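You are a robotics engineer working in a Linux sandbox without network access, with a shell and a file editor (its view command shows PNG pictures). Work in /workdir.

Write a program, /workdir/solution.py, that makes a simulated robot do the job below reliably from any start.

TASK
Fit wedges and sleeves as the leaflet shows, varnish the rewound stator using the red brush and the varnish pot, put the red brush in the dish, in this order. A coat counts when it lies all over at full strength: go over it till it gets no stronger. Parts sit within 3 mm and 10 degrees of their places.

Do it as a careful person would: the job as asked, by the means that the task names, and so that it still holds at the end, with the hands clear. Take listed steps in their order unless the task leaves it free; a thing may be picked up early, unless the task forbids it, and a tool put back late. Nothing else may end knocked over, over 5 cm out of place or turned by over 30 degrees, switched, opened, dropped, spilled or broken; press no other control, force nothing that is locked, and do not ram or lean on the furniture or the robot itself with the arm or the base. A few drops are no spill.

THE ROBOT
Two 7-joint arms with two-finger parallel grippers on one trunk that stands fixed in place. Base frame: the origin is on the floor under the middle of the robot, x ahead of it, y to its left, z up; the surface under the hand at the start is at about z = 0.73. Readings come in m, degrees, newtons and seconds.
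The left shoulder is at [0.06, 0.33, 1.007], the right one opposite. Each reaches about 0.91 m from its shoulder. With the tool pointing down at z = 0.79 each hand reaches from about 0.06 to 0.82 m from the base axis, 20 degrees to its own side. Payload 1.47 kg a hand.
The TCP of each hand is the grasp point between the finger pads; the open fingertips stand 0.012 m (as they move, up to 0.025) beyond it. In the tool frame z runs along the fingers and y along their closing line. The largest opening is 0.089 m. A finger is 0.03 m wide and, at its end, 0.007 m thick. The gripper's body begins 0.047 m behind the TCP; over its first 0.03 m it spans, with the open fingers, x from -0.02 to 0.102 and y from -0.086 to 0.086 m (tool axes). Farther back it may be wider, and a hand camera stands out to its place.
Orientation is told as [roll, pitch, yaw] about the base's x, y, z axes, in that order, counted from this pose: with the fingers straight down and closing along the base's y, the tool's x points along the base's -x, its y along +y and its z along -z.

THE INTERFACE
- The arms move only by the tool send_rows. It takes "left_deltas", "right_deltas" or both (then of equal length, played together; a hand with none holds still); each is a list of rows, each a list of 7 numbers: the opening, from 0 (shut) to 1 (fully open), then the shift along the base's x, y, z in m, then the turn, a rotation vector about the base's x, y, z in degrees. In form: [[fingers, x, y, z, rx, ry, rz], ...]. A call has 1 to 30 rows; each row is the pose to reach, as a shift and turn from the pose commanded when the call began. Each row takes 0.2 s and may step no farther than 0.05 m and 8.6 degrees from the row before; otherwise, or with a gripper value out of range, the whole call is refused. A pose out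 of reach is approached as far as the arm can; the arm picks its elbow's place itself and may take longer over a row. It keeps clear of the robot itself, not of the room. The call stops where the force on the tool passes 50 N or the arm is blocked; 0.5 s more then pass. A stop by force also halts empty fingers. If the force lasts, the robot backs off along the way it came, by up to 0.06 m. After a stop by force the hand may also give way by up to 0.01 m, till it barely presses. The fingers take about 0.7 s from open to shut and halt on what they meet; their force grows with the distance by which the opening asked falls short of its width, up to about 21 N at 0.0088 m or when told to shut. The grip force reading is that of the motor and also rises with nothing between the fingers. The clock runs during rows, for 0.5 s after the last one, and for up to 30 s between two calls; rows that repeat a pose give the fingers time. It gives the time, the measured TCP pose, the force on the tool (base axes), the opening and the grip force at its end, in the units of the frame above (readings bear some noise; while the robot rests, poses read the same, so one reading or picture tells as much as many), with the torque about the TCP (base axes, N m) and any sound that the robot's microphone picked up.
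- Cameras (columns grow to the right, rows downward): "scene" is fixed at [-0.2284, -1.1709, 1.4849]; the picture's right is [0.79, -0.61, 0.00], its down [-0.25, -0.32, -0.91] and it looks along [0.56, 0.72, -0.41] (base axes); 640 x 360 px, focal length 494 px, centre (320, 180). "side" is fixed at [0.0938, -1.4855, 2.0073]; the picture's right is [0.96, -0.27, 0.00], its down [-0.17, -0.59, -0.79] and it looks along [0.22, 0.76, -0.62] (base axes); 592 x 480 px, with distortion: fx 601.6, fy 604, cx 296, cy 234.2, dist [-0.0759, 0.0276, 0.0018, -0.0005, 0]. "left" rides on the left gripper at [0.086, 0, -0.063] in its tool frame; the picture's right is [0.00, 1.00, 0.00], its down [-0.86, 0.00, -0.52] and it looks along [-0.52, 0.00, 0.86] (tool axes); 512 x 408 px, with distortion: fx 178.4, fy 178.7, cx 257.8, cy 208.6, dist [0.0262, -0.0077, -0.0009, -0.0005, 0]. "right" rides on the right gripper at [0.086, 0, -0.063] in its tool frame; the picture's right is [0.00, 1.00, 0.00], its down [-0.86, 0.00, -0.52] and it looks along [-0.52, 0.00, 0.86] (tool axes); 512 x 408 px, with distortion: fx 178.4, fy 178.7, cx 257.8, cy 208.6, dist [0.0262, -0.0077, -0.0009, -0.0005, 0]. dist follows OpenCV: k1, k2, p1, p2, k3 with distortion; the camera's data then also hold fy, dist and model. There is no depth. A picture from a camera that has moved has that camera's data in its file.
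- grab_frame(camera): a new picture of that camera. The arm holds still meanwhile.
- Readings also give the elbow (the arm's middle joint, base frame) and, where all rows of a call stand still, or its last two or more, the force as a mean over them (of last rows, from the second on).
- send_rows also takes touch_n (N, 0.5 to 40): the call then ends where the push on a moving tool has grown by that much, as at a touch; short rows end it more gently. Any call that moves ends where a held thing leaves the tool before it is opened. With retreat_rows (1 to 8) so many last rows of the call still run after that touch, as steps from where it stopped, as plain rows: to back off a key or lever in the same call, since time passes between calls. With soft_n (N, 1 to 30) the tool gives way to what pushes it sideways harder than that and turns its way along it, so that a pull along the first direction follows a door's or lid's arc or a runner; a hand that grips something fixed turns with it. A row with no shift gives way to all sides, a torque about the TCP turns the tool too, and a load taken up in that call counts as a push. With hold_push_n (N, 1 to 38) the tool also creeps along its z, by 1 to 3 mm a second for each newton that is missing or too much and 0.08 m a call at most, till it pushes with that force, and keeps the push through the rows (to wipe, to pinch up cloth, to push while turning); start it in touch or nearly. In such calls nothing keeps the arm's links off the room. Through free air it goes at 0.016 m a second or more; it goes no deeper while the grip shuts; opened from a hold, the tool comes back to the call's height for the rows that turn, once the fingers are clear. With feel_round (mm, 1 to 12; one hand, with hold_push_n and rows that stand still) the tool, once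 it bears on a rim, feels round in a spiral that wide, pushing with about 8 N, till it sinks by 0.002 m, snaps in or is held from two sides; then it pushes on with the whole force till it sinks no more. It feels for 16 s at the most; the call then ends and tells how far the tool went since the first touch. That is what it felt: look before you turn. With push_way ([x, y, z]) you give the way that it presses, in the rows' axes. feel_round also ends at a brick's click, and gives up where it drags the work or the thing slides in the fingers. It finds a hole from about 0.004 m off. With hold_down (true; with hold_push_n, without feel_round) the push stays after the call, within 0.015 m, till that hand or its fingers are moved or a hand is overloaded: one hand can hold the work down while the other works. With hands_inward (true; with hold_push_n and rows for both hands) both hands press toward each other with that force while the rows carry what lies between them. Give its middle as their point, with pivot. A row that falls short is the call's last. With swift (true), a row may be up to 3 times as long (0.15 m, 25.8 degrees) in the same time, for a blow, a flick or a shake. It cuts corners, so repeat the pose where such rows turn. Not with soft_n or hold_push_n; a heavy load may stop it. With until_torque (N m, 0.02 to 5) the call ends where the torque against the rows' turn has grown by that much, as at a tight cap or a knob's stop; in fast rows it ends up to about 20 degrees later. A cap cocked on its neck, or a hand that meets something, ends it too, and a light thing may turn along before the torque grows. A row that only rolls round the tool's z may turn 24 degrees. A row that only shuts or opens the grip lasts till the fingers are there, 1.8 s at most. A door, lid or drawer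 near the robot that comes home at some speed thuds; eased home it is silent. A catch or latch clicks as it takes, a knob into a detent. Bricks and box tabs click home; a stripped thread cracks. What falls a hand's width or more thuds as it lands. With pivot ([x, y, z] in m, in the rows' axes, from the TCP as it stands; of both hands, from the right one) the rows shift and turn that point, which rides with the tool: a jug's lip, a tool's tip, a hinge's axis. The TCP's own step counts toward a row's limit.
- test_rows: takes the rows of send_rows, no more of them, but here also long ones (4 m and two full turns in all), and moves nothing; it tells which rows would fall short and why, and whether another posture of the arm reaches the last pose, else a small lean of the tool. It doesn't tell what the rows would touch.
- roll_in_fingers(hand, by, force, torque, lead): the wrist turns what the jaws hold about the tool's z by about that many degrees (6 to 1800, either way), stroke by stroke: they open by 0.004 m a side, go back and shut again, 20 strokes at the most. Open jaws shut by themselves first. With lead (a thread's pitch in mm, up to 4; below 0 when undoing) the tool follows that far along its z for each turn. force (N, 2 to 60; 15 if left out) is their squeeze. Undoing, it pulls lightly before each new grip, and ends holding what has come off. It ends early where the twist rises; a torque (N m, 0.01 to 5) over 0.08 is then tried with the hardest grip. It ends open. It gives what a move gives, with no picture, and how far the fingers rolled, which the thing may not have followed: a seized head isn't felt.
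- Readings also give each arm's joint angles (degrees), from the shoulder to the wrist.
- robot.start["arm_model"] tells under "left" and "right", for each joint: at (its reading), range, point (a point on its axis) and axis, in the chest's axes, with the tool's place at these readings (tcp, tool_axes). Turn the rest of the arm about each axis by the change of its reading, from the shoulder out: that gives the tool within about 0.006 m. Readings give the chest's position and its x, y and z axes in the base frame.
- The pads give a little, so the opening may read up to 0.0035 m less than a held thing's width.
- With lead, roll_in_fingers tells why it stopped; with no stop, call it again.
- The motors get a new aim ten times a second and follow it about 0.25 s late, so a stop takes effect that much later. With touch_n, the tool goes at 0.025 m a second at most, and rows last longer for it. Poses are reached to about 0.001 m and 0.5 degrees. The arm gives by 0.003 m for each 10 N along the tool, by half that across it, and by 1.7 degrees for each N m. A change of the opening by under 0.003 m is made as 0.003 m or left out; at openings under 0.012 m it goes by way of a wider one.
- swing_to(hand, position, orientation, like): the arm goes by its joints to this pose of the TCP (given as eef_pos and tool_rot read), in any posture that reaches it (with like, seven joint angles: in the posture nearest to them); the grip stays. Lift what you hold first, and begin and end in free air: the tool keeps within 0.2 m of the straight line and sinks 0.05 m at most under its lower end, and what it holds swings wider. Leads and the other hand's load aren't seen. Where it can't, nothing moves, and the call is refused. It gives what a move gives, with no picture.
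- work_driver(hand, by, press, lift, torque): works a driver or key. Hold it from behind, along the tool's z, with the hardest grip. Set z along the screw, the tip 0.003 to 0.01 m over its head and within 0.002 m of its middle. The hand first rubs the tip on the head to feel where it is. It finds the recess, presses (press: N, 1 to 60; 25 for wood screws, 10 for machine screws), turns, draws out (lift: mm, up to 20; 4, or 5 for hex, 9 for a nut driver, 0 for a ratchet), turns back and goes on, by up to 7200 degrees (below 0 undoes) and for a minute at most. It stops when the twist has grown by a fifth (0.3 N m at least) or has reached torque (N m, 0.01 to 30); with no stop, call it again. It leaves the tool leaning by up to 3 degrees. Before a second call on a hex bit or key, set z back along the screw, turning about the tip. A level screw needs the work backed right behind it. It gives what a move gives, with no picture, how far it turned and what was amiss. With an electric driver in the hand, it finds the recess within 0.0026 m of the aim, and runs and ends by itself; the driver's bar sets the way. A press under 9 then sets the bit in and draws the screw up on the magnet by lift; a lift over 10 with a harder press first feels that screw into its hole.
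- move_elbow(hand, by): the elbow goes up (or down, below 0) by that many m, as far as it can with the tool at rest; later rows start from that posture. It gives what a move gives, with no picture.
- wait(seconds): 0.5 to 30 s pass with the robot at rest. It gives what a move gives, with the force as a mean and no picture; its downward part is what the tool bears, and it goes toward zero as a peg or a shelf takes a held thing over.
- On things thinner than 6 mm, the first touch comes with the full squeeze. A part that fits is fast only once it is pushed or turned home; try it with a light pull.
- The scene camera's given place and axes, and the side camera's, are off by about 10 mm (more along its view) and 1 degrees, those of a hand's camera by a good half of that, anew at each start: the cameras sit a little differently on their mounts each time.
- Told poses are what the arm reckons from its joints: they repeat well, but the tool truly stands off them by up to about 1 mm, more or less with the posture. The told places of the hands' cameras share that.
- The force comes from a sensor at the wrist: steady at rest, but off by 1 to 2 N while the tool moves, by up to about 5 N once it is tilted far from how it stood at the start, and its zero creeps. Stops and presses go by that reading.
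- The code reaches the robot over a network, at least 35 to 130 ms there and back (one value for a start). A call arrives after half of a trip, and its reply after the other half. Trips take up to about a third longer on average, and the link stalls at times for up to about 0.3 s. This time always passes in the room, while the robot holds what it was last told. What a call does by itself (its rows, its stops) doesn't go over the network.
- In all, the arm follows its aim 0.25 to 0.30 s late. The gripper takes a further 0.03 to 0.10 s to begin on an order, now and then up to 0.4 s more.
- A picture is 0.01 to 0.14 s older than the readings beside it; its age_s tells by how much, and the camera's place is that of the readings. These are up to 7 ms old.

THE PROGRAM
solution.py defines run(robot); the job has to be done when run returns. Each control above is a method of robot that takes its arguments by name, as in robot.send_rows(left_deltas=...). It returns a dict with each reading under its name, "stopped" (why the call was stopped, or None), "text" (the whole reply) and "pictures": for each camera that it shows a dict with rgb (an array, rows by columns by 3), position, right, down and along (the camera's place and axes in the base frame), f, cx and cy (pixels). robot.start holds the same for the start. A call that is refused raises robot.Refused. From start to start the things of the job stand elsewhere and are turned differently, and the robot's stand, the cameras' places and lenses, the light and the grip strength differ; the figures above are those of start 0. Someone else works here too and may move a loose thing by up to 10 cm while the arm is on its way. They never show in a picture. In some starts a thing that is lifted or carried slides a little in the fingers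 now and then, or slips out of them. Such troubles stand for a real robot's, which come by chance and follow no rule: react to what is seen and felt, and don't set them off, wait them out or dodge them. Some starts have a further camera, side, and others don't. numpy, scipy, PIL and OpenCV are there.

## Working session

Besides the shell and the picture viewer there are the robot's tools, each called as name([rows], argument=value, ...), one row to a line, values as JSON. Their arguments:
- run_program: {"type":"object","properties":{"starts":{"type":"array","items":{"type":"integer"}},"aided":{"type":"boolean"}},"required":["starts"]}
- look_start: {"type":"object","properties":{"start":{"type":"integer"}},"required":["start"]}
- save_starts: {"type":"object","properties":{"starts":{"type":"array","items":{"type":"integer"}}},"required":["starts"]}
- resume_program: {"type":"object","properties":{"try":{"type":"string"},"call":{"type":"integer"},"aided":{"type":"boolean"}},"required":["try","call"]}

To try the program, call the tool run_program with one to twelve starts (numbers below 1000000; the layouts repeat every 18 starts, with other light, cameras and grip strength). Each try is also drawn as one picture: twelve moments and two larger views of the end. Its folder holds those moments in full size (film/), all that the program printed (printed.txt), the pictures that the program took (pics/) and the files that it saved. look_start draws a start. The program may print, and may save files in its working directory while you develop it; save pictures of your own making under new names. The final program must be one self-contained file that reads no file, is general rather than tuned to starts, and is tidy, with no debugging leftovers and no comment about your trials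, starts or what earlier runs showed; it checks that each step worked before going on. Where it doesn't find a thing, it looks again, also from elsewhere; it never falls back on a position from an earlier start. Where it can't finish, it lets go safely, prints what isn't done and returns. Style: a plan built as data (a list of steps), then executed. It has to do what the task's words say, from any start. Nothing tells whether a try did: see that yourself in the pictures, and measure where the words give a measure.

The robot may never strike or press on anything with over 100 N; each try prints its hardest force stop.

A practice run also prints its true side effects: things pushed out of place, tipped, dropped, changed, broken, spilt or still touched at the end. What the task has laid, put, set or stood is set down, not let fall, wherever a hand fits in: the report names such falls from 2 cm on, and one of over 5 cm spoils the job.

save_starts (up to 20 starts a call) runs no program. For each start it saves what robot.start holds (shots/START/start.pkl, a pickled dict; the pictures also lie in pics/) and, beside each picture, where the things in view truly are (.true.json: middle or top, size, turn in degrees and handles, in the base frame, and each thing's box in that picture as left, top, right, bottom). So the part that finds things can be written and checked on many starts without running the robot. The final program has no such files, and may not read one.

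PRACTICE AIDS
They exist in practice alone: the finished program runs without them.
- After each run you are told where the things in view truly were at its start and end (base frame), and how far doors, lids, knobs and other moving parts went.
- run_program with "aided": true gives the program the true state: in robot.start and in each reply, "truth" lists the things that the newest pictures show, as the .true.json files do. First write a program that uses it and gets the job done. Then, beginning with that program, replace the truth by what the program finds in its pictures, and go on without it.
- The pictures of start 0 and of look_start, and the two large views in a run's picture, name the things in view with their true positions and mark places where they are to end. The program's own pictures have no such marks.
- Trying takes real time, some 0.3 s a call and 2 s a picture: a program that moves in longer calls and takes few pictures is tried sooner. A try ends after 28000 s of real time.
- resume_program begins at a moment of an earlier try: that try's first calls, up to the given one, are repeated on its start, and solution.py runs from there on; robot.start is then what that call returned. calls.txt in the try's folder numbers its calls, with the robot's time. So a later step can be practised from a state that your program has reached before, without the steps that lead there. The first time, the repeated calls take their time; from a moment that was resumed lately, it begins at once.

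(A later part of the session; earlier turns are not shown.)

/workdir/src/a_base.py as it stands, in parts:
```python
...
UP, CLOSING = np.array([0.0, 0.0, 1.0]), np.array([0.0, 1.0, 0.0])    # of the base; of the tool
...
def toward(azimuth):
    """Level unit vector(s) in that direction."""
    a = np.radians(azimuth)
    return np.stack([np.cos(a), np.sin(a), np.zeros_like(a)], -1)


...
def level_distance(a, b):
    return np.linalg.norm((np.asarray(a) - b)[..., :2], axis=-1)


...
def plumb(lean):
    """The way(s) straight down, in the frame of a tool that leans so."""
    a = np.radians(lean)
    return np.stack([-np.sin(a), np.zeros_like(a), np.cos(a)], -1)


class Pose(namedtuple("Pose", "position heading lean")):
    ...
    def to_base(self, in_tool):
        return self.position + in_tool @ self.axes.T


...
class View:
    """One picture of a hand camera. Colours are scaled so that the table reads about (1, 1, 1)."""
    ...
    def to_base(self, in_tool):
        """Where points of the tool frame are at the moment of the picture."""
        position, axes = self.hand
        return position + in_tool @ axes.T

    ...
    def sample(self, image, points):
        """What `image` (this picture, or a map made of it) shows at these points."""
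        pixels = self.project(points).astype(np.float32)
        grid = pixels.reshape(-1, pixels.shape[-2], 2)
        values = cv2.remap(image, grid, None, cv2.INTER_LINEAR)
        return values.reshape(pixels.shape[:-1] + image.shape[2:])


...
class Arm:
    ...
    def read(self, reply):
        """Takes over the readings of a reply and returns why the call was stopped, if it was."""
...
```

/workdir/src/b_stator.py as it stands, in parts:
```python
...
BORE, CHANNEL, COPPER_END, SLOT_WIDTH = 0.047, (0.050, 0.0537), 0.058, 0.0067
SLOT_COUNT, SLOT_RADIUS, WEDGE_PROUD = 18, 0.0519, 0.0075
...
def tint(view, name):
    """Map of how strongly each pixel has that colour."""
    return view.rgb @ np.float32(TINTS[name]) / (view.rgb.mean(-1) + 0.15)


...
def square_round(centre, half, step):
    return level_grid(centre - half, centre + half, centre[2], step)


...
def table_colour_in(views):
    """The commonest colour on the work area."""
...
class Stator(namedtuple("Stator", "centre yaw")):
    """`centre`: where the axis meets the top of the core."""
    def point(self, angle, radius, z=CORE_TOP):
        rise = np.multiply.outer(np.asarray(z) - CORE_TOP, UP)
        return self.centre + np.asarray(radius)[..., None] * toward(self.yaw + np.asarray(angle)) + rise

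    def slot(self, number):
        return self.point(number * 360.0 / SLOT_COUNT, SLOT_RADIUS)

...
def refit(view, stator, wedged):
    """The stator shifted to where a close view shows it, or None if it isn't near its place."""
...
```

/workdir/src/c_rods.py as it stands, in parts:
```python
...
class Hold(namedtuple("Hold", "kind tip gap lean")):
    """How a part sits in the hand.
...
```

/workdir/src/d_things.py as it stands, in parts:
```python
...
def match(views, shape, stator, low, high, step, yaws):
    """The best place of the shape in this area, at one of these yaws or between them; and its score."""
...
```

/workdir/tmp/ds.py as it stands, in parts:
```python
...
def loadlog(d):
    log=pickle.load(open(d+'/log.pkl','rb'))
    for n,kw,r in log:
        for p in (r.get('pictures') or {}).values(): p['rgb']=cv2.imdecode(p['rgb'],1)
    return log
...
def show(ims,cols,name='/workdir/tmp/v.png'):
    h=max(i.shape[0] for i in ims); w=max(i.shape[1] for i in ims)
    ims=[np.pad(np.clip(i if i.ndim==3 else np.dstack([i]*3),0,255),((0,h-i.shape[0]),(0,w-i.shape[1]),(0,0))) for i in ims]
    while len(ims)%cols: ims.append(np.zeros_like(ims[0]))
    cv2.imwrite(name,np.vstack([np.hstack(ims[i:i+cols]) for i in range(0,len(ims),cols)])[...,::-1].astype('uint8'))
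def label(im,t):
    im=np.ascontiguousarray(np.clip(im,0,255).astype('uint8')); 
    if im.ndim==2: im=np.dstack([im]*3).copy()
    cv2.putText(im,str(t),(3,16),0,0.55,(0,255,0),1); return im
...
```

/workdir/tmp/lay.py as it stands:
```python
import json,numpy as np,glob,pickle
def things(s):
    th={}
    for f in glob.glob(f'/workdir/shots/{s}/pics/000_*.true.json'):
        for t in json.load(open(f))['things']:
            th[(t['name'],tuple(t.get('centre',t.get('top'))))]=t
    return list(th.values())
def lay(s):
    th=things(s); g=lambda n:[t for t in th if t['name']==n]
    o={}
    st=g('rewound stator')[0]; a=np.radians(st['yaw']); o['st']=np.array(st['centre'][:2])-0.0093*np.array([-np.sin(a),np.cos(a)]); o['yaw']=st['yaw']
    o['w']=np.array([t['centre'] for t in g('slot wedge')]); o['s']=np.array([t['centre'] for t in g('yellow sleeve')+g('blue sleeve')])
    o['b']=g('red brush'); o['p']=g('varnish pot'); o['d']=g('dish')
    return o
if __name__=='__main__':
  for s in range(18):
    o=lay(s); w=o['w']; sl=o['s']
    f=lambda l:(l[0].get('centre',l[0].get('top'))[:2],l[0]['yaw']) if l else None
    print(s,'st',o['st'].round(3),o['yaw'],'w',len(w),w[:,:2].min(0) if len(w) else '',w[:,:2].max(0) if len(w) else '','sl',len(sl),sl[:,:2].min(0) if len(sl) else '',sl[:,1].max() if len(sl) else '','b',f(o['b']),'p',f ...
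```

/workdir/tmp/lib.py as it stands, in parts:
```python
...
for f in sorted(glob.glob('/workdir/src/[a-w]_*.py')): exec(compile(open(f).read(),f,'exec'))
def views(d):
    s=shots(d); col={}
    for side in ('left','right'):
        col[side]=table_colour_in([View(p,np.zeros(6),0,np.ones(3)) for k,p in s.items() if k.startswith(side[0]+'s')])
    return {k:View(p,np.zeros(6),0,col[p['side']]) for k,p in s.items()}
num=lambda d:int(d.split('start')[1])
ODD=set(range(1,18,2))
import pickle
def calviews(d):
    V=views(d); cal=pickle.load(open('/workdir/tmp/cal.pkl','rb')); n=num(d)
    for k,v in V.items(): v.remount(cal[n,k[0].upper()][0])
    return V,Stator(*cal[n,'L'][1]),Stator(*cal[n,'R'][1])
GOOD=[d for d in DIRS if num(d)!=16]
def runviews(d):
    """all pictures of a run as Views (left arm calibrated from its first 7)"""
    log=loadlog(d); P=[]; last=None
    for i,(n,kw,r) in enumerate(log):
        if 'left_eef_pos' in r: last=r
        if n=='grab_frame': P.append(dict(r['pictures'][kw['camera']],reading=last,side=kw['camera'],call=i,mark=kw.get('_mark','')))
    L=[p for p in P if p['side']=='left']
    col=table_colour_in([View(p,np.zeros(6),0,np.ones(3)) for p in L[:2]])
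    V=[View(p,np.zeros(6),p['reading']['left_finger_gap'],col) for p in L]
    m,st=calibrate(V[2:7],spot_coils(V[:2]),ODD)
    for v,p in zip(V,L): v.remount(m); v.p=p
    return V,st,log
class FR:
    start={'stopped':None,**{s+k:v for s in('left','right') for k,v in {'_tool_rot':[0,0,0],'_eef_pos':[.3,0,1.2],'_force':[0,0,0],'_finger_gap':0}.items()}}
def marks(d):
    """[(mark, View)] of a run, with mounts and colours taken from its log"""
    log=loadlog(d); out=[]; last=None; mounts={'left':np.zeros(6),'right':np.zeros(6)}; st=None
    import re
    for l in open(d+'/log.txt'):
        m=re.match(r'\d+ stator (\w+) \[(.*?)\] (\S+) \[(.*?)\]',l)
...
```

run_program(starts=[29,18], aided=true)

```text
start 29: the program ran to its end; ended at 706 s after 514 calls; force stops 0; side effects: none; picture: runs/026_start29/film.png
truly, at the start (base frame, m): yellow sleeve middle [0.55, 0.249, 0.761], turned -90.0 degrees; blue sleeve middle [0.55, 0.177, 0.761], turned -90.0 degrees; yellow sleeve middle [0.55, 0.213, 0.761], turned -90.0 degrees; blue sleeve middle [0.55, 0.141, 0.761], turned -90.0 degrees; red brush middle [0.511, -0.349, 0.737], turned 117.0 degrees; rewound stator middle [0.725, 0.008, 0.812], turned -167.0 degrees; varnish pot middle [0.638, -0.295, 0.761], turned -66.0 degrees; dish top [0.674, -0.43, 0.734], turned -90.0 degrees
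truly, at the end (base frame, m): slot wedge middle [0.766, 0.046, 0.795], turned 33.0 degrees; slot wedge middle [0.693, -0.024, 0.795], turned 54.0 degrees; slot wedge middle [0.726, -0.034, 0.795], turned 88.0 degrees; slot wedge middle [0.688, 0.231, 0.768], turned 0.0 degrees; slot wedge middle [0.701, 0.196, 0.757], turned -180.0 degrees; slot wedge middle [0.673, 0.005, 0.795], turned 13.0 degrees; slot wedge middle [0.774, 0.011, 0.795], turned -5.0 degrees; slot wedge middle [0.758, -0.021, 0.795], turned -46.0 degrees; slot wedge middle [0.738, 0.067, 0.795], turned 73.0 degrees; yellow sleeve middle [0.55, 0.249, 0.761], turned -90.0 degrees; blue sleeve middle [0.55, 0.177, 0.761], turned -90.0 degrees; yellow sleeve middle [0.55, 0.213, 0.761], turned -90.0 degrees; blue sleeve middle [0.55, 0.141, 0.761], turned -90.0 degrees; red brush middle [0.511, -0.349, 0.737], turned 117.0 degrees; rewound stator middle [0.725, 0.008, 0.812], turned -167.0 degrees; varnish pot middle [0.638, -0.295, 0.761], turned -66.0 degrees
fit wedge 8: stopped in row 6 (left hand): the force on the tool changed by as much as was asked; the commande
fit wedge 8: stopped in row 6 (left hand): the force on the tool changed by as much as was asked; the commande
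fit wedge 8: stopped in row 6 (left hand): the force on the tool changed by as much as was asked; the commande
fit wedge 8: stopped in row 6 (left hand): the force on the tool changed by as much as was asked; the commande
fit wedge 8: stopped in row 6 (left hand): the force on the tool changed by as much as was asked; the commande
Not done: fit wedge 8, fit wedge 9, fit yellow sleeve 1, fit yellow sleeve 2, fit blue sleeve 1, fit blue sleeve 2, varnish the coils, put the brush in the dish, take the right hand clear, take the left hand clear

start 18: the program ran to its end; ended at 1509 s after 1045 calls; force stops 0; side effects: none; picture: runs/026_start18/film.png
truly, at the start (base frame, m): slot wedge middle [0.492, 0.231, 0.768], turned 0.0 degrees; slot wedge middle [0.492, 0.195, 0.768], turned 0.0 degrees; slot wedge middle [0.492, 0.159, 0.768], turned 0.0 degrees; slot wedge middle [0.538, 0.231, 0.768], turned 0.0 degrees; slot wedge middle [0.538, 0.195, 0.768], turned 0.0 degrees; slot wedge middle [0.538, 0.159, 0.768], turned 0.0 degrees; slot wedge middle [0.578, 0.231, 0.768], turned 0.0 degrees; slot wedge middle [0.578, 0.195, 0.768], turned 0.0 degrees; slot wedge middle [0.572, 0.159, 0.768], turned 0.0 degrees; yellow sleeve middle [0.4, 0.249, 0.761], turned -90.0 degrees; blue sleeve middle [0.4, 0.177, 0.761], turned -90.0 degrees; yellow sleeve middle [0.4, 0.213, 0.761], turned -90.0 degrees; blue sleeve middle [0.4, 0.141, 0.761], turned -90.0 degrees; red brush middle [0.381, -0.341, 0.737], turned 135.0 degrees; rewound stator middle [0.454, -0.025, 0.812], turned -162.0 degrees; varnish pot middle [0.621, -0.261, 0.761], turned -121.0 degrees
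truly, at the end (base frame, m): slot wedge middle [0.492, 0.016, 0.795], turned -143.0 degrees; slot wedge middle [0.427, 0.03, 0.795], turned -62.0 degrees; slot wedge middle [0.462, 0.034, 0.795], turned -100.0 degrees; slot wedge middle [0.458, -0.067, 0.795], turned -85.0 degrees; slot wedge middle [0.489, -0.05, 0.795], turned -41.0 degrees; slot wedge middle [0.502, -0.018, 0.795], turned -2.0 degrees; slot wedge middle [0.424, -0.06, 0.795], turned -123.0 degrees; slot wedge middle [0.402, -0.032, 0.795], turned 18.0 degrees; slot wedge middle [0.403, 0.003, 0.795], turned -24.0 degrees; yellow sleeve middle [0.513, -0.109, 0.856], turned -178.0 degrees; blue sleeve middle [0.554, -0.062, 0.856], turned -170.0 degrees; yellow sleeve middle [0.395, -0.112, 0.856], turned 171.0 degrees; blue sleeve middle [0.455, -0.128, 0.856], turned 178.0 degrees; red brush middle [0.603, -0.41, 0.741], turned 164.0 degrees; rewound stator middle [0.454, -0.025, 0.812], turned -162.0 degrees; varnish pot middle [0.621, -0.261, 0.761], turned -121.0 degrees
Done.
```

```bash
cd /workdir; cut -c1-150 runs/026_start29/log.txt | head -150
```

```text
50 stator left [0.7239 0.0176 0.8196] 193.4 [-4.3 -0.9  4.2 -1.5 -5.3  2.8] [13, 18, 17, 18, 13] 0.09
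93 stator right [0.723 0.018 0.82 ] 193.1 [  8.5   2.2 -15.   -3.6   4.4  12.3] [7, 18, 17, 18, 13] 0.09
117 rods wedge [0.37, 0.33, 0.32, 0.31, 0.3, 0.25, 0.25, 0.21, 0.16]
117 --- wedge 0 score 0.68
124 gap 0.0027
130 refit (18, array([-0.09,  0.01,  0.02]), 0.09)
134 refit (18, array([-0.08, -0.21,  0.03]), 0.1)
135 tip wedge 0.003 10 None true centre off [-0.   0.9  0.2] tilt 1
143 err [0.  0.2 0.9] -49 true centre off [0.5 0.5 0.7] tilt 1
149 wiggle [ 0.   1.8 -2.3 -0.2]
156 refit (18, array([-0.14, -0.03,  0.04]), 0.12)
156 fitted 0.36
156 --- wedge 2 score 0.65
163 gap 0.0027
169 refit (18, array([-0.2 , -0.18,  0.03]), 0.1)
172 refit (18, array([-0.07, -0.19,  0.01]), 0.13)
173 tip wedge 0.003 10 None true centre off [-0.4  0.3 -0.3] tilt 0
179 err [ 0.6 -0.  -0.6] -7 true centre off [-0.3  0.2 -0. ] tilt 1
185 wiggle [ 0.1  1.9 -1.4  0.1]
191 refit (18, array([-0.27, -0.21,  0.01]), 0.11)
191 fitted 0.35
191 --- wedge 4 score 0.52
198 gap 0.0027
204 refit (18, array([-0.05, -0.29,  0.02]), 0.09)
207 refit (16, array([-0.12, -0.16,  0.08]), 0.17)
208 tip wedge 0.003 30 [-1.7  0.9 -1. ] true centre off [-1.3  0.5  0.2] tilt 0
214 err [ 0.5 -0.1 -0.4] 32 true centre off [-0.5  0.8  0. ] tilt 0
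220 wiggle [ 0.4  2.2 -1.8  0. ]
226 refit (18, array([-0.21, -0.24,  0.01]), 0.12)
226 fitted 0.2
226 --- wedge 6 score 0.24
233 gap 0.006
239 refit (18, array([-0.25, -0.24,  0.03]), 0.12)
242 refit (18, array([-0.19,  0.01,  0.02]), 0.1)
243 tip wedge 0.006 20 None true centre off [ 0.2  0.9 -0.1] tilt 1
252 err [-0.3 -0.7 -0.1] -20 true centre off [-0.   0.3  0.5] tilt 1
258 wiggle [-0.   2.2 -2.1 -0.1]
264 refit (18, array([-0.22, -0.14,  0.03]), 0.13)
264 fitted 0.22
264 --- wedge 8 score 0.26
271 gap 0.006
277 refit (18, array([-0.09,  0.05, -0.  ]), 0.15)
280 refit (18, array([-0.18, -0.17,  0.03]), 0.12)
281 tip wedge 0.006 20 None true centre off [-0.2  0.7  0.2] tilt 0
287 err [ 0.2 -0.2  0.5] 17 true centre off [0.3 0.3 0.2] tilt 0
293 wiggle [-0.1  2.4 -2.4  0.1]
299 refit (18, array([-0.05, -0.01,  0.04]), 0.12)
299 fitted 0.29
299 --- wedge 10 score 0.52
306 gap 0.0027
312 refit (18, array([-0.09, -0.19,  0.03]), 0.09)
315 refit (15, array([-0.17, -0.62,  0.12]), 0.1)
316 tip wedge 0.003 30 [-1.4  1.  -0.8] true centre off [-0.4  0.3 -0.1] tilt 0
322 err [ 0.  -0.   0.1] -35 true centre off [-0.4  0.3  0.6] tilt 0
328 wiggle [-0.7  0.2 -2.2 -0.8]
334 refit (18, array([-0.16, -0.05,  0.02]), 0.13)
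334 fitted 0.24
334 --- wedge 12 score 0.62
343 gap 0.0027
349 refit (18, array([ 0.26, -0.2 ,  0.02]), 0.16)
352 refit (18, array([ 0.15, -0.09,  0.02]), 0.1)
353 tip wedge 0.003 20 None true centre off [-0.3  0.3  0.7] tilt 1
360 err [ 0.4 -0.1  0.1] 5 true centre off [-0.3  0.4  0.6] tilt 1
366 wiggle [-0.2  0.7 -1.9 -0.3]
372 refit (18, array([-0.06, -0.04,  0.01]), 0.14)
372 fitted 0.24
372 --- wedge 14 score 0.78
379 gap 0.006
384 refit (18, array([-0.17, -0.11,  0.03]), 0.13)
387 refit (18, array([-0.14, -0.15, -0.01]), 0.15)
388 tip wedge 0.006 10 [13.2 -1.   2.3] true centre off [0.6 0.5 0.7] tilt 1
391 TROUBLE fit wedge 8 stopped in row 6 (left hand): the force on the tool changed by as much as was asked; the commanded pose now lies on the row's 
408 refit (18, array([-0.26, -0.11, -0.03]), 0.14)
411 refit (18, array([-0.08, -0.23, -0.01]), 0.13)
412 tip wedge 0.006 10 [11.5  2.4  2. ] true centre off [-13.6  -0.   -2.6] tilt 2
415 TROUBLE fit wedge 8 stopped in row 6 (left hand): the force on the tool changed by as much as was asked; the commanded pose now lies on the row's 
432 refit (18, array([ 0.12, -0.19,  0.01]), 0.15)
435 refit (18, array([-0.24, -0.28,  0.  ]), 0.13)
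436 tip wedge 0.006 10 [-8.5 -0.4 -1.5] true centre off [-26.6   0.1  -4.5] tilt 5
439 TROUBLE fit wedge 8 stopped in row 6 (left hand): the force on the tool changed by as much as was asked; the commanded pose now lies on the row's 
456 refit (18, array([ 0.  , -0.32, -0.01]), 0.15)
459 refit (18, array([-0.01, -0.25, -0.02]), 0.15)
460 tip wedge 0.006 10 [ 0.4 -0.8  0.1] true centre off [-18.2   0.3  -3.6] tilt 7
463 TROUBLE fit wedge 8 stopped in row 6 (left hand): the force on the tool changed by as much as was asked; the commanded pose now lies on the row's 
480 refit (18, array([ 0.03, -0.21, -0.  ]), 0.11)
483 refit (18, array([-0.17, -0.09, -0.02]), 0.18)
484 tip wedge 0.006 10 [ 1.2 -2.7  0.2] true centre off [-19.3   0.5  -4. ] tilt 10
487 TROUBLE fit wedge 8 stopped in row 6 (left hand): the force on the tool changed by as much as was asked; the commanded pose now lies on the row's 
```

```bash
cd /workdir; grep -E "wiggle|coat|fitted|touch|TROUBLE|strokes|measure|spot|laid|painted" runs/026_start18/log.txt | cut -c1-150
```

```text
143 wiggle [-0.   2.  -2.8  0.1]
150 fitted 0.49
181 wiggle [ 0.5  2.8 -2.3  0.9]
188 fitted 0.45
219 wiggle [-0.1  2.4 -2.4 -1.6]
225 fitted 0.44
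257 wiggle [ 0.4  2.5 -2.2 -0.7]
263 fitted 0.32
298 wiggle [-0.3  2.6 -2.5 -1.4]
304 fitted 0.3
338 wiggle [ 0.1  2.  -2.   0.1]
344 fitted 0.31
378 wiggle [ 0.2  1.4 -2.1 -0.3]
384 fitted 0.47
416 wiggle [-0.2  2.7 -1.4  0.3]
423 fitted 0.48
455 wiggle [ 0.2  2.4 -2.8 -0.1]
461 fitted 0.48
505 wiggle [-0.2  1.  -2.4 -0.5]
512 fitted 0.66
544 wiggle [ 0.3  2.2 -2.2 -0.3]
551 fitted 0.62
583 wiggle [ 0.2  1.7 -2.   0.2]
590 fitted 0.61
624 wiggle [-0.   2.3 -2.  -0.2]
631 fitted 0.67
648 spot brush 0.76 (array([ 0.379, -0.341,  0.741]), 136)
648 spot pot 0.91 (array([ 0.62 , -0.26 ,  0.792]), 0)
648 spot dish 0.75 (array([ 0.6  , -0.405,  0.744]), 165)
652 measure brush 0.9 (array([ 0.3817, -0.3408,  0.741 ]), np.float64(135.3))
656 measure pot 0.77 (array([ 0.6213, -0.2624,  0.792 ]), np.float64(0.0))
659 measure dish 0.81 (array([ 0.6028, -0.4093,  0.744 ]), np.float64(164.3))
672 measure brush 0.8 (array([ 0.3793, -0.3391,  0.741 ]), np.float64(135.1))
723 touch 11 -2.7 1.6 [ 2.3 -3.7  4. ]
735 strokes 2.9 3.2 3.4 4.3 0.7 3.3 3.5 0.4 2.8 3.3 3.4 0.7 [-1.4 -0.1 -0.6]
739 painted along -0.3 side -1.0 y -0.6 tilt 90 expect 90
772 touch 9 -0.5 1.9 [ 2.4 -3.7  3.1]
784 strokes 2.7 2.6 2.9 2.5 2.9 3.0 2.8 2.7 2.9 2.8 3.3 0.3 [-0.9  0.9 -0.5]
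788 painted along 0.5 side -0.4 y 0.4 tilt 90 expect 90
799 coat 1 gain [0.19 0.38 0.58 0.58 0.6 ] strength [0.19 0.2  0.2  0.38 0.6 ]
830 touch 8 -0.1 1.3 [ 2.5 -4.3  4.8]
842 strokes 3.8 3.5 3.5 0.7 3.0 3.7 4.2 0.9 3.2 3.4 0.9 3.7 [-0.9  1.2 -0.3]
846 painted along 0.5 side -0.3 y 0.0 tilt 90 expect 90
878 touch 8 0.0 1.2 [ 2.3 -4.1  3.6]
890 strokes 3.4 2.9 3.0 3.3 3.5 3.3 0.3 3.3 3.2 0.7 3.7 2.6 [ 0.3 -0.  -0.4]
894 painted along 0.4 side -0.2 y 0.2 tilt 89 expect 89
905 coat 2 gain [-0.03  0.    0.06  0.24  0.27] strength [0.21 0.22 0.22 0.4  0.61]
936 touch 8 -0.3 1.7 [ 1.8 -3.8  3.7]
948 strokes 3.1 3.8 0.4 3.1 3.8 -0.1 3.6 3.0 2.7 2.8 2.8 2.4 [ 0.6  0.1 -0.4]
952 painted along 0.7 side -0.2 y 0.3 tilt 89 expect 89
984 touch 8 0.3 1.5 [ 2.3 -3.9  3. ]
996 strokes 3.1 2.8 3.5 2.7 2.6 2.8 2.9 1.0 3.1 3.1 3.6 0.6 [-0.1  0.2 -0.7]
1000 painted along 0.2 side -0.4 y -0.1 tilt 89 expect 90
1011 coat 3 gain [-0.04 -0.    0.02  0.02  0.02] strength [0.21 0.21 0.22 0.41 0.6 ]
1023 measure dish 0.79 (array([ 0.6012, -0.4095,  0.744 ]), np.float64(164.1))
1030 laid -4 [-0.8  0.5  6.6] along -0.4 side -3.7 y 0.3 tilt 0 expect 4
```

```bash
cd /workdir/runs; for d in 020_start0 021_start11 021_start17 021_start2 022_start23 024_start0 024_start3 025_start0 026_start18 026_start29; do echo $d $(stat -c %y $d/solution.py | cut -c12-19) $(stat -c %y $d/log.pkl | cut -c12-19) $(stat -c %y $d/film.png | cut -c12-19) $(ls $d/pics | wc -l) $(ls -t $d/pics/* | tail -1 | xargs stat -c %y | cut -c12-19) $(wc -l < $d/calls.txt) $(du -sm $d | cut -f1); done; df -h /workdir | tail -1; tail -3 026_start18/calls.txt | cut -c1-200
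```

```text
020_start0 16:12:43 16:20:55 00:00:00 140 00:00:00 288 42
021_start11 16:22:22 16:28:25 00:00:00 104 00:00:00 217 35
021_start17 16:21:54 16:30:52 00:00:00 140 00:00:00 299 53
021_start2 16:22:22 16:31:13 00:00:00 140 00:00:00 290 46
022_start23 16:38:16 16:50:01 00:00:00 142 00:00:00 431 53
024_start0 17:12:21 17:17:04 00:00:00 62 00:00:00 172 22
024_start3 17:12:21 17:22:26 00:00:00 90 00:00:00 278 29
025_start0 17:26:39 17:39:17 00:00:00 90 00:00:00 351 30
026_start18 17:52:05 18:21:42 00:00:00 242 00:00:00 1045 85
026_start29 17:52:05 18:03:17 00:00:00 120 00:00:00 514 45
/dev/vda        252G  2.7G   79G   4% /
1043 1506.0 s send_rows
1044 1507.1 s wait
1045 1508.5 s send_rows
```

```bash
cd /workdir/tmp; python - <<'E'
s=open('lib.py').read()
i=s.index('def views(d):')
s=s[:i]+'''num=lambda d:int(d.split('start')[1])
ODD=set(range(1,18,2))
import pickle,re,types
class FR:
    Refused=RuntimeError
    start={'stopped':None,**{s+k:v for s in('left','right') for k,v in {'_tool_rot':[0,0,0],'_eef_pos':[.3,0,1.2],'_force':[0,0,0],'_finger_gap':0}.items()}}
def mkview(p,mount=np.zeros(6),col=np.ones(3)):
    a=Arm(FR,p['side']); a.read({**p['reading'],'stopped':None}); a.mount=mount; a.table_colour=col
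    v=View(p,a); v.p=p; return v
def marks(d,only=None):
    """[(mark, View)] of a run, with mounts and colours taken from its log"""
    log=loadlog(d); out=[]; last=None; mounts={'left':np.zeros(6),'right':np.zeros(6)}; st=None
    for l in open(d+'/log.txt'):
        m=re.match(r'\\d+ stator (\\w+ )?\\[(.*?)\\] (\\S+) \\[(.*?)\\]',l)
        if m:
            side=(m[1] or 'left').strip(); mounts[side]=np.array(m[4].split(),float)/1000
            if side=='left' : st=Stator(np.array(m[2].split(),float),float(m[3]))
    P=[]
    for i,(n,kw,r) in enumerate(log):
        if 'left_eef_pos' in r: last=r
        if n=='grab_frame': P.append(dict(r['pictures'][kw['camera']],reading=last,side=kw['camera'],call=i,mark=kw.get('_mark','')))
    col={s:table_colour_in([mkview(p) for p in [q for q in P if q['side']==s][:2]]) for s in {p['side'] for p in P}}
    for p in P:
        if only is None or p['mark'].split('_')[0] in only: out.append((p['mark'],mkview(p,mounts[p['side']],col[p['side']])))
    return out,st,log
def data(log,key): return [(i,x) for i,(n,kw,r) in enumerate(log) for x in kw.get('_data',[]) if key in x]
'''
open('lib.py','w').write(s)
E
cat > e6.py <<'E'
from lib import *
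ims=[]
for d in sys.argv[1:]:
    M,st,log=marks(d,['sight']); D=data(log,'offset')
    for k,(i,x) in enumerate(D[:9]):
        h=x['hold']; h=Hold(None,h[0],h[-2],h[-1]); v=[v for m,v in M if v.p['call']<=i][-1]
        step=.0004; f,a=np.arange(-0.03,0.012,step),np.arange(-25,26)*step
        strip=h.tip+f[:,None,None]*plumb(h.lean-90)*-1+a[:,None]*CLOSING
        im=np.clip(v.sample(v.rgb,v.to_base(strip))*150,0,255); r=v.sample(tint(v,'red'),v.to_base(strip))*255
        im[75,:12]=im[75,-12:]=(0,255,0); im[:6,25]=(0,255,0)
        im=np.hstack([im,np.dstack([r]*3)])
        ims.append(label(cv2.resize(im,None,fx=1.7,fy=1.7),f'{h.lean} {h.gap*1000:.0f}'))
show(ims,9)
E
python e6.py ../runs/026_start29 ../runs/026_start18 ../runs/022_start29 ../runs/022_start23
```

```text
(no output)
```

View /workdir/tmp/v.png

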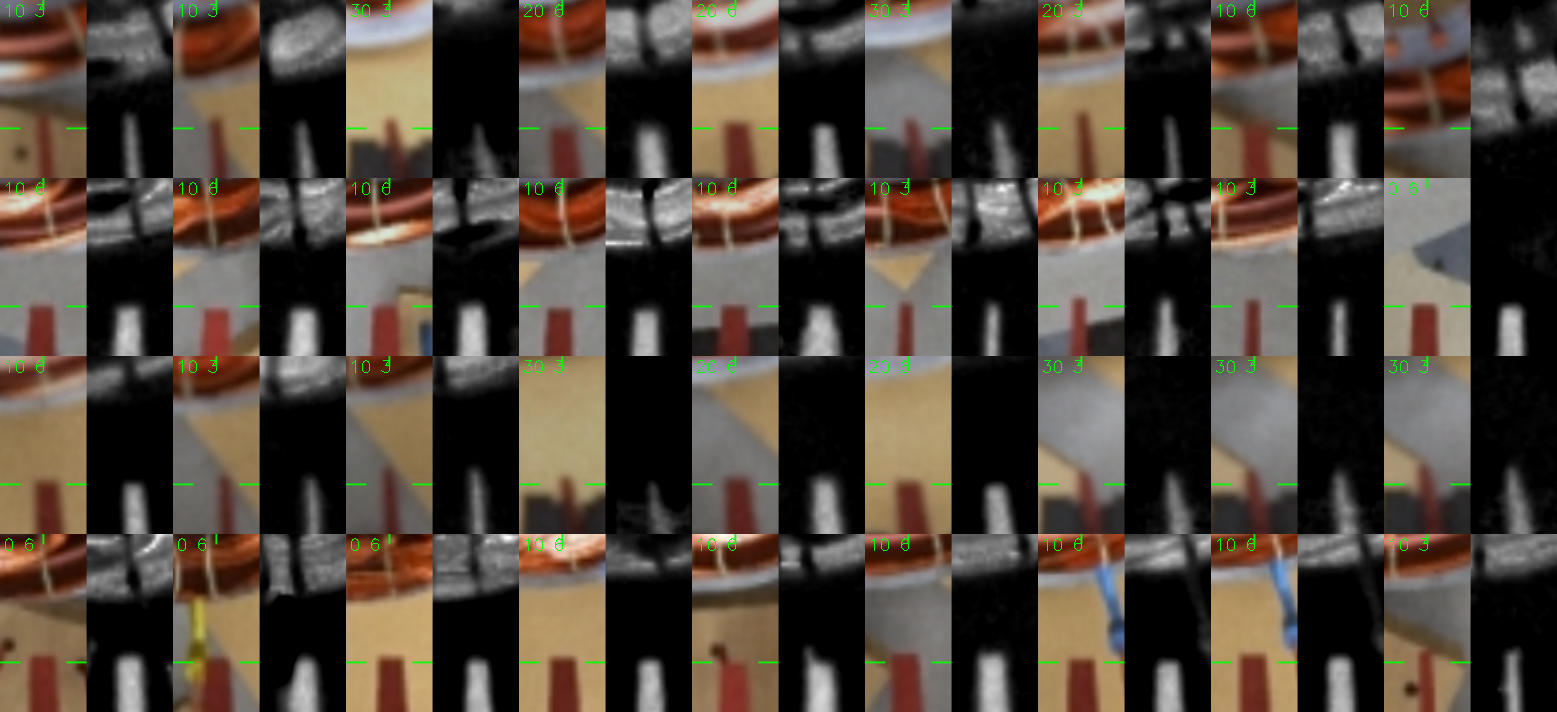

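```bash
cd /workdir/tmp; cat > e7.py <<'E'
from lib import *
ims=[]
def feats(v,st,n):
    pts=st.slot(n)+WEDGE_PROUD*UP+np.linspace(-.002,.002,7)[:,None,None]*toward(st.yaw+n*20+90)+np.linspace(-.0007,.0007,3)[:,None]*toward(st.yaw+n*20)
    c=v.sample(v.rgb,pts).mean((0,1))
    core=v.sample(v.rgb,st.point(np.arange(10,360,20.),np.array([[0.051],[0.053]]))).mean((0,1))
    return [v.sample(tint(v,'red'),pts).mean(), (c/core)[0]-(c/core)[1:].mean(), (c/core)[0]]
for d in sys.argv[1:]:
    M,st,log=marks(d,['after']); W=set(ODD); F=[];E=[]
    for k,(m,v) in enumerate(M[:9]):
        W.add(2*k); s=refit(v,st,W) or st
        for n in range(0,18,2): (F if n in W else E).append(feats(v,s,n))
        if k==3:
            g=square_round(s.centre+WEDGE_PROUD*UP,.066,.0004); ims.append(v.sample(v.rgb,g)*150)
    F=np.array(F);E=np.array(E)
    print(d[-11:],'full min',F.min(0).round(2),'med',np.median(F,0).round(2),'empty max',E.max(0).round(2),'med',np.median(E,0).round(2))
show(ims,4)
E
python e7.py ../runs/026_start29 ../runs/026_start18 ../runs/022_start23 ../runs/021_start{2,3,17,5,9}
```

```text
026_start29 full min [0.13 0.26 0.87] med [0.28 0.36 0.95] empty max [0.29 0.4  0.94] med [0.12 0.25 0.86]
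026_start18 full min [0.21 0.37 0.67] med [0.42 0.46 1.05] empty max [0.35 0.56 1.04] med [0.27 0.47 0.94]
022_start23 full min [0.27 0.25 0.37] med [0.41 0.5  0.95] empty max [0.36 0.53 1.14] med [0.19 0.38 0.81]
/021_start2 full min [-0.01 -0.07  0.48] med [0.36 0.37 1.08] empty max [0.33 0.82 1.54] med [0.21 0.44 1.08]
/021_start3 full min [-0.    0.01  0.22] med [0.41 0.47 1.02] empty max [0.37 0.74 1.69] med [0.17 0.31 0.98]
021_start17 full min [-0.02  0.03  0.38] med [0.46 0.57 1.14] empty max [0.41 0.72 1.21] med [0.2  0.29 0.99]
/021_start5 full min [-0.02 -0.08  0.35] med [0.48 0.49 0.93] empty max [0.33 0.87 1.61] med [0.23 0.31 0.94]
/021_start9 full min [-0.    0.02  0.36] med [0.49 0.56 1.17] empty max [0.38 0.62 1.3 ] med [0.2  0.28 0.9 ]
```

View /workdir/tmp/v.png

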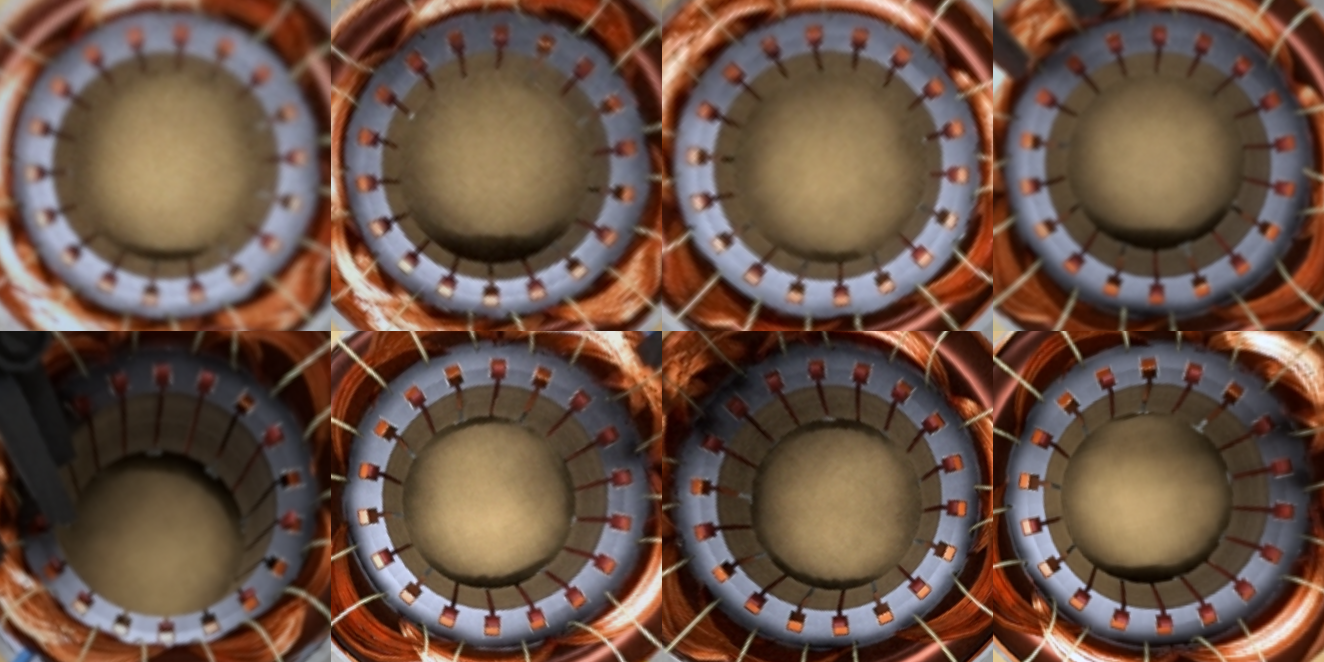

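```bash
cd /workdir/tmp; cat > e7.py <<'E'
from lib import *
ims=[]
def feats(v,st,n):
    o=[]
    for lo,hi in ((0.765,0.79),(0.78,0.81),(0.80,0.815)):
        pts=st.point(n*20+np.linspace(-1,1,5),BORE,np.linspace(lo,hi,12)[:,None])
        side=st.point(n*20+np.array([-8,8]),BORE,np.linspace(lo,hi,12)[:,None])
        if v.sample(v.clear,pts).min()<.9: return None
        t=tint(v,'red'); o.append(v.sample(t,pts).mean(0).max()-v.sample(t,side).mean())
    return o
for d in sys.argv[1:]:
    M,st,log=marks(d,['after']); W=set(ODD); F=[];E=[]
    for k,(m,v) in enumerate(M[:9]):
        W.add(2*k); s=refit(v,st,W)
        if s is None or level_distance(v.position,s.centre)>.02: continue
        for n in range(0,18,2):
            f=feats(v,s,n)
            if f: (F if n in W else E).append(f)
    F=np.array(F);E=np.array(E)
    if len(E): print(d[-11:],len(F),'full min',F.min(0).round(2),'med',np.median(F,0).round(2),'empty max',E.max(0).round(2),'med',np.median(E,0).round(2))
E
python e7.py ../runs/026_start29 ../runs/026_start18 ../runs/022_start23 ../runs/021_start{2,3,17,5,9,11,16} ../runs/020*
```

```text
026_start29 28 full min [0.   0.05 0.02] med [0.03 0.07 0.09] empty max [0.05 0.07 0.09] med [0.02 0.03 0.05]
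026_start18 45 full min [0.   0.05 0.06] med [0.06 0.13 0.18] empty max [0.06 0.08 0.13] med [0.02 0.04 0.08]
022_start23 39 full min [0.01 0.04 0.06] med [0.06 0.13 0.18] empty max [0.03 0.06 0.09] med [0.01 0.03 0.06]
/021_start2 5 full min [0.02 0.1  0.13] med [0.05 0.12 0.15] empty max [0.03 0.13 0.21] med [0.02 0.09 0.16]
/021_start3 10 full min [0.04 0.13 0.15] med [0.1  0.19 0.21] empty max [0.04 0.16 0.25] med [0.02 0.08 0.16]
021_start17 7 full min [0.09 0.24 0.23] med [0.15 0.3  0.38] empty max [0.06 0.19 0.27] med [0.03 0.08 0.17]
/021_start5 13 full min [0.04 0.16 0.23] med [0.15 0.3  0.33] empty max [0.03 0.19 0.32] med [0.01 0.07 0.19]
/021_start9 4 full min [0.07 0.26 0.34] med [0.18 0.34 0.36] empty max [0.03 0.15 0.26] med [0.02 0.07 0.16]
021_start11 10 full min [0.09 0.25 0.3 ] med [0.17 0.37 0.4 ] empty max [0.02 0.17 0.27] med [0.01 0.12 0.23]
/020_start0 8 full min [0.06 0.17 0.21] med [0.11 0.23 0.25] empty max [0.03 0.13 0.23] med [0.02 0.12 0.2 ]
```

```bash
cd /workdir/tmp; cat > e7.py <<'E'
from lib import *
ims=[]
def feats(v,st,n):
    o=[]
    for r in (0.0505,0.052):
        pts=st.point(n*20+np.linspace(-2,2,5),r+np.linspace(-.0005,.0005,3)[:,None])
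        if v.sample(v.clear,pts).min()<.9: return [np.nan]*4
        c=v.sample(v.rgb,pts).mean((0,1)); core=v.sample(v.rgb,st.point(n*20+np.array([-10,10]),np.array([[0.051],[0.053]]))).mean((0,1))
        o+=[v.sample(tint(v,'red'),pts).mean(), (c[0]-c[1])/core[1]]
    return o
for d in sys.argv[1:]:
    M,st,log=marks(d,['after']); W=set(ODD); F=[];E=[]
    for k,(m,v) in enumerate(M[:9]):
        W.add(2*k); s=refit(v,st,W)
        if s is None or level_distance(v.position,s.centre)>.02: continue
        f=np.array([feats(v,s,n) for n in range(18)]); f=f/((np.roll(f,1,0)+np.roll(f,-1,0))/2)
        for n in range(0,18,2):
            if np.isfinite(f[n]).all(): (F if n in W else E).append(f[n])
        z=v.position[2]
    F=np.array(F);E=np.array(E)
    if len(E) and len(F): print(d[-11:],round(z,2),len(F),'full min',F.min(0).round(2),'med',np.median(F,0).round(2),'empty max',E.max(0).round(2),'med',np.median(E,0).round(2))
E
python e7.py ../runs/026_start29 ../runs/026_start18 ../runs/022_start23 ../runs/021_start{2,3,17,5,9,11,16} ../runs/020*
```

```text
026_start29 1.07 28 full min [0.88 0.79 0.8  0.85] med [1.01 1.   1.   1.02] empty max [0.67 0.91 0.68 0.89] med [0.55 0.67 0.48 0.62]
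026_start18 1.07 45 full min [0.77 0.71 0.8  0.71] med [1.   0.96 0.97 0.96] empty max [0.62 0.96 0.7  0.96] med [0.47 0.72 0.55 0.71]
022_start23 1.08 39 full min [0.78 0.71 0.76 0.77] med [1.   1.08 1.01 1.04] empty max [0.58 0.86 0.55 0.72] med [0.42 0.55 0.43 0.59]
/021_start2 1.0 5 full min [1.01 0.88 0.95 0.85] med [1.01 1.   1.01 1.  ] empty max [0.66 0.89 0.58 0.88] med [0.58 0.72 0.52 0.7 ]
/021_start3 0.99 10 full min [0.92 0.79 0.97 0.87] med [0.99 0.98 0.98 0.99] empty max [0.78 0.9  0.62 0.79] med [0.53 0.6  0.45 0.6 ]
021_start17 0.98 7 full min [0.98 0.98 0.96 0.9 ] med [1.   1.04 0.98 0.98] empty max [0.78 0.99 0.74 0.72] med [0.5  0.68 0.47 0.61]
/021_start5 0.98 13 full min [0.64 0.64 0.74 0.68] med [0.94 0.99 0.99 1.02] empty max [0.62 0.8  0.7  0.71] med [0.5  0.64 0.51 0.62]
/021_start9 0.98 4 full min [0.94 0.87 0.95 0.87] med [0.98 1.02 1.01 1.06] empty max [0.69 1.06 0.75 0.72] med [0.53 0.8  0.46 0.62]
021_start11 0.98 10 full min [0.92 0.74 0.95 0.8 ] med [0.98 1.   0.98 1.  ] empty max [0.64 0.87 0.64 0.73] med [0.58 0.78 0.57 0.67]
/020_start0 0.98 8 full min [0.94 0.79 0.93 0.82] med [0.96 0.92 0.97 0.93] empty max [0.64 0.84 0.66 0.86] med [0.6  0.66 0.59 0.7 ]
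```

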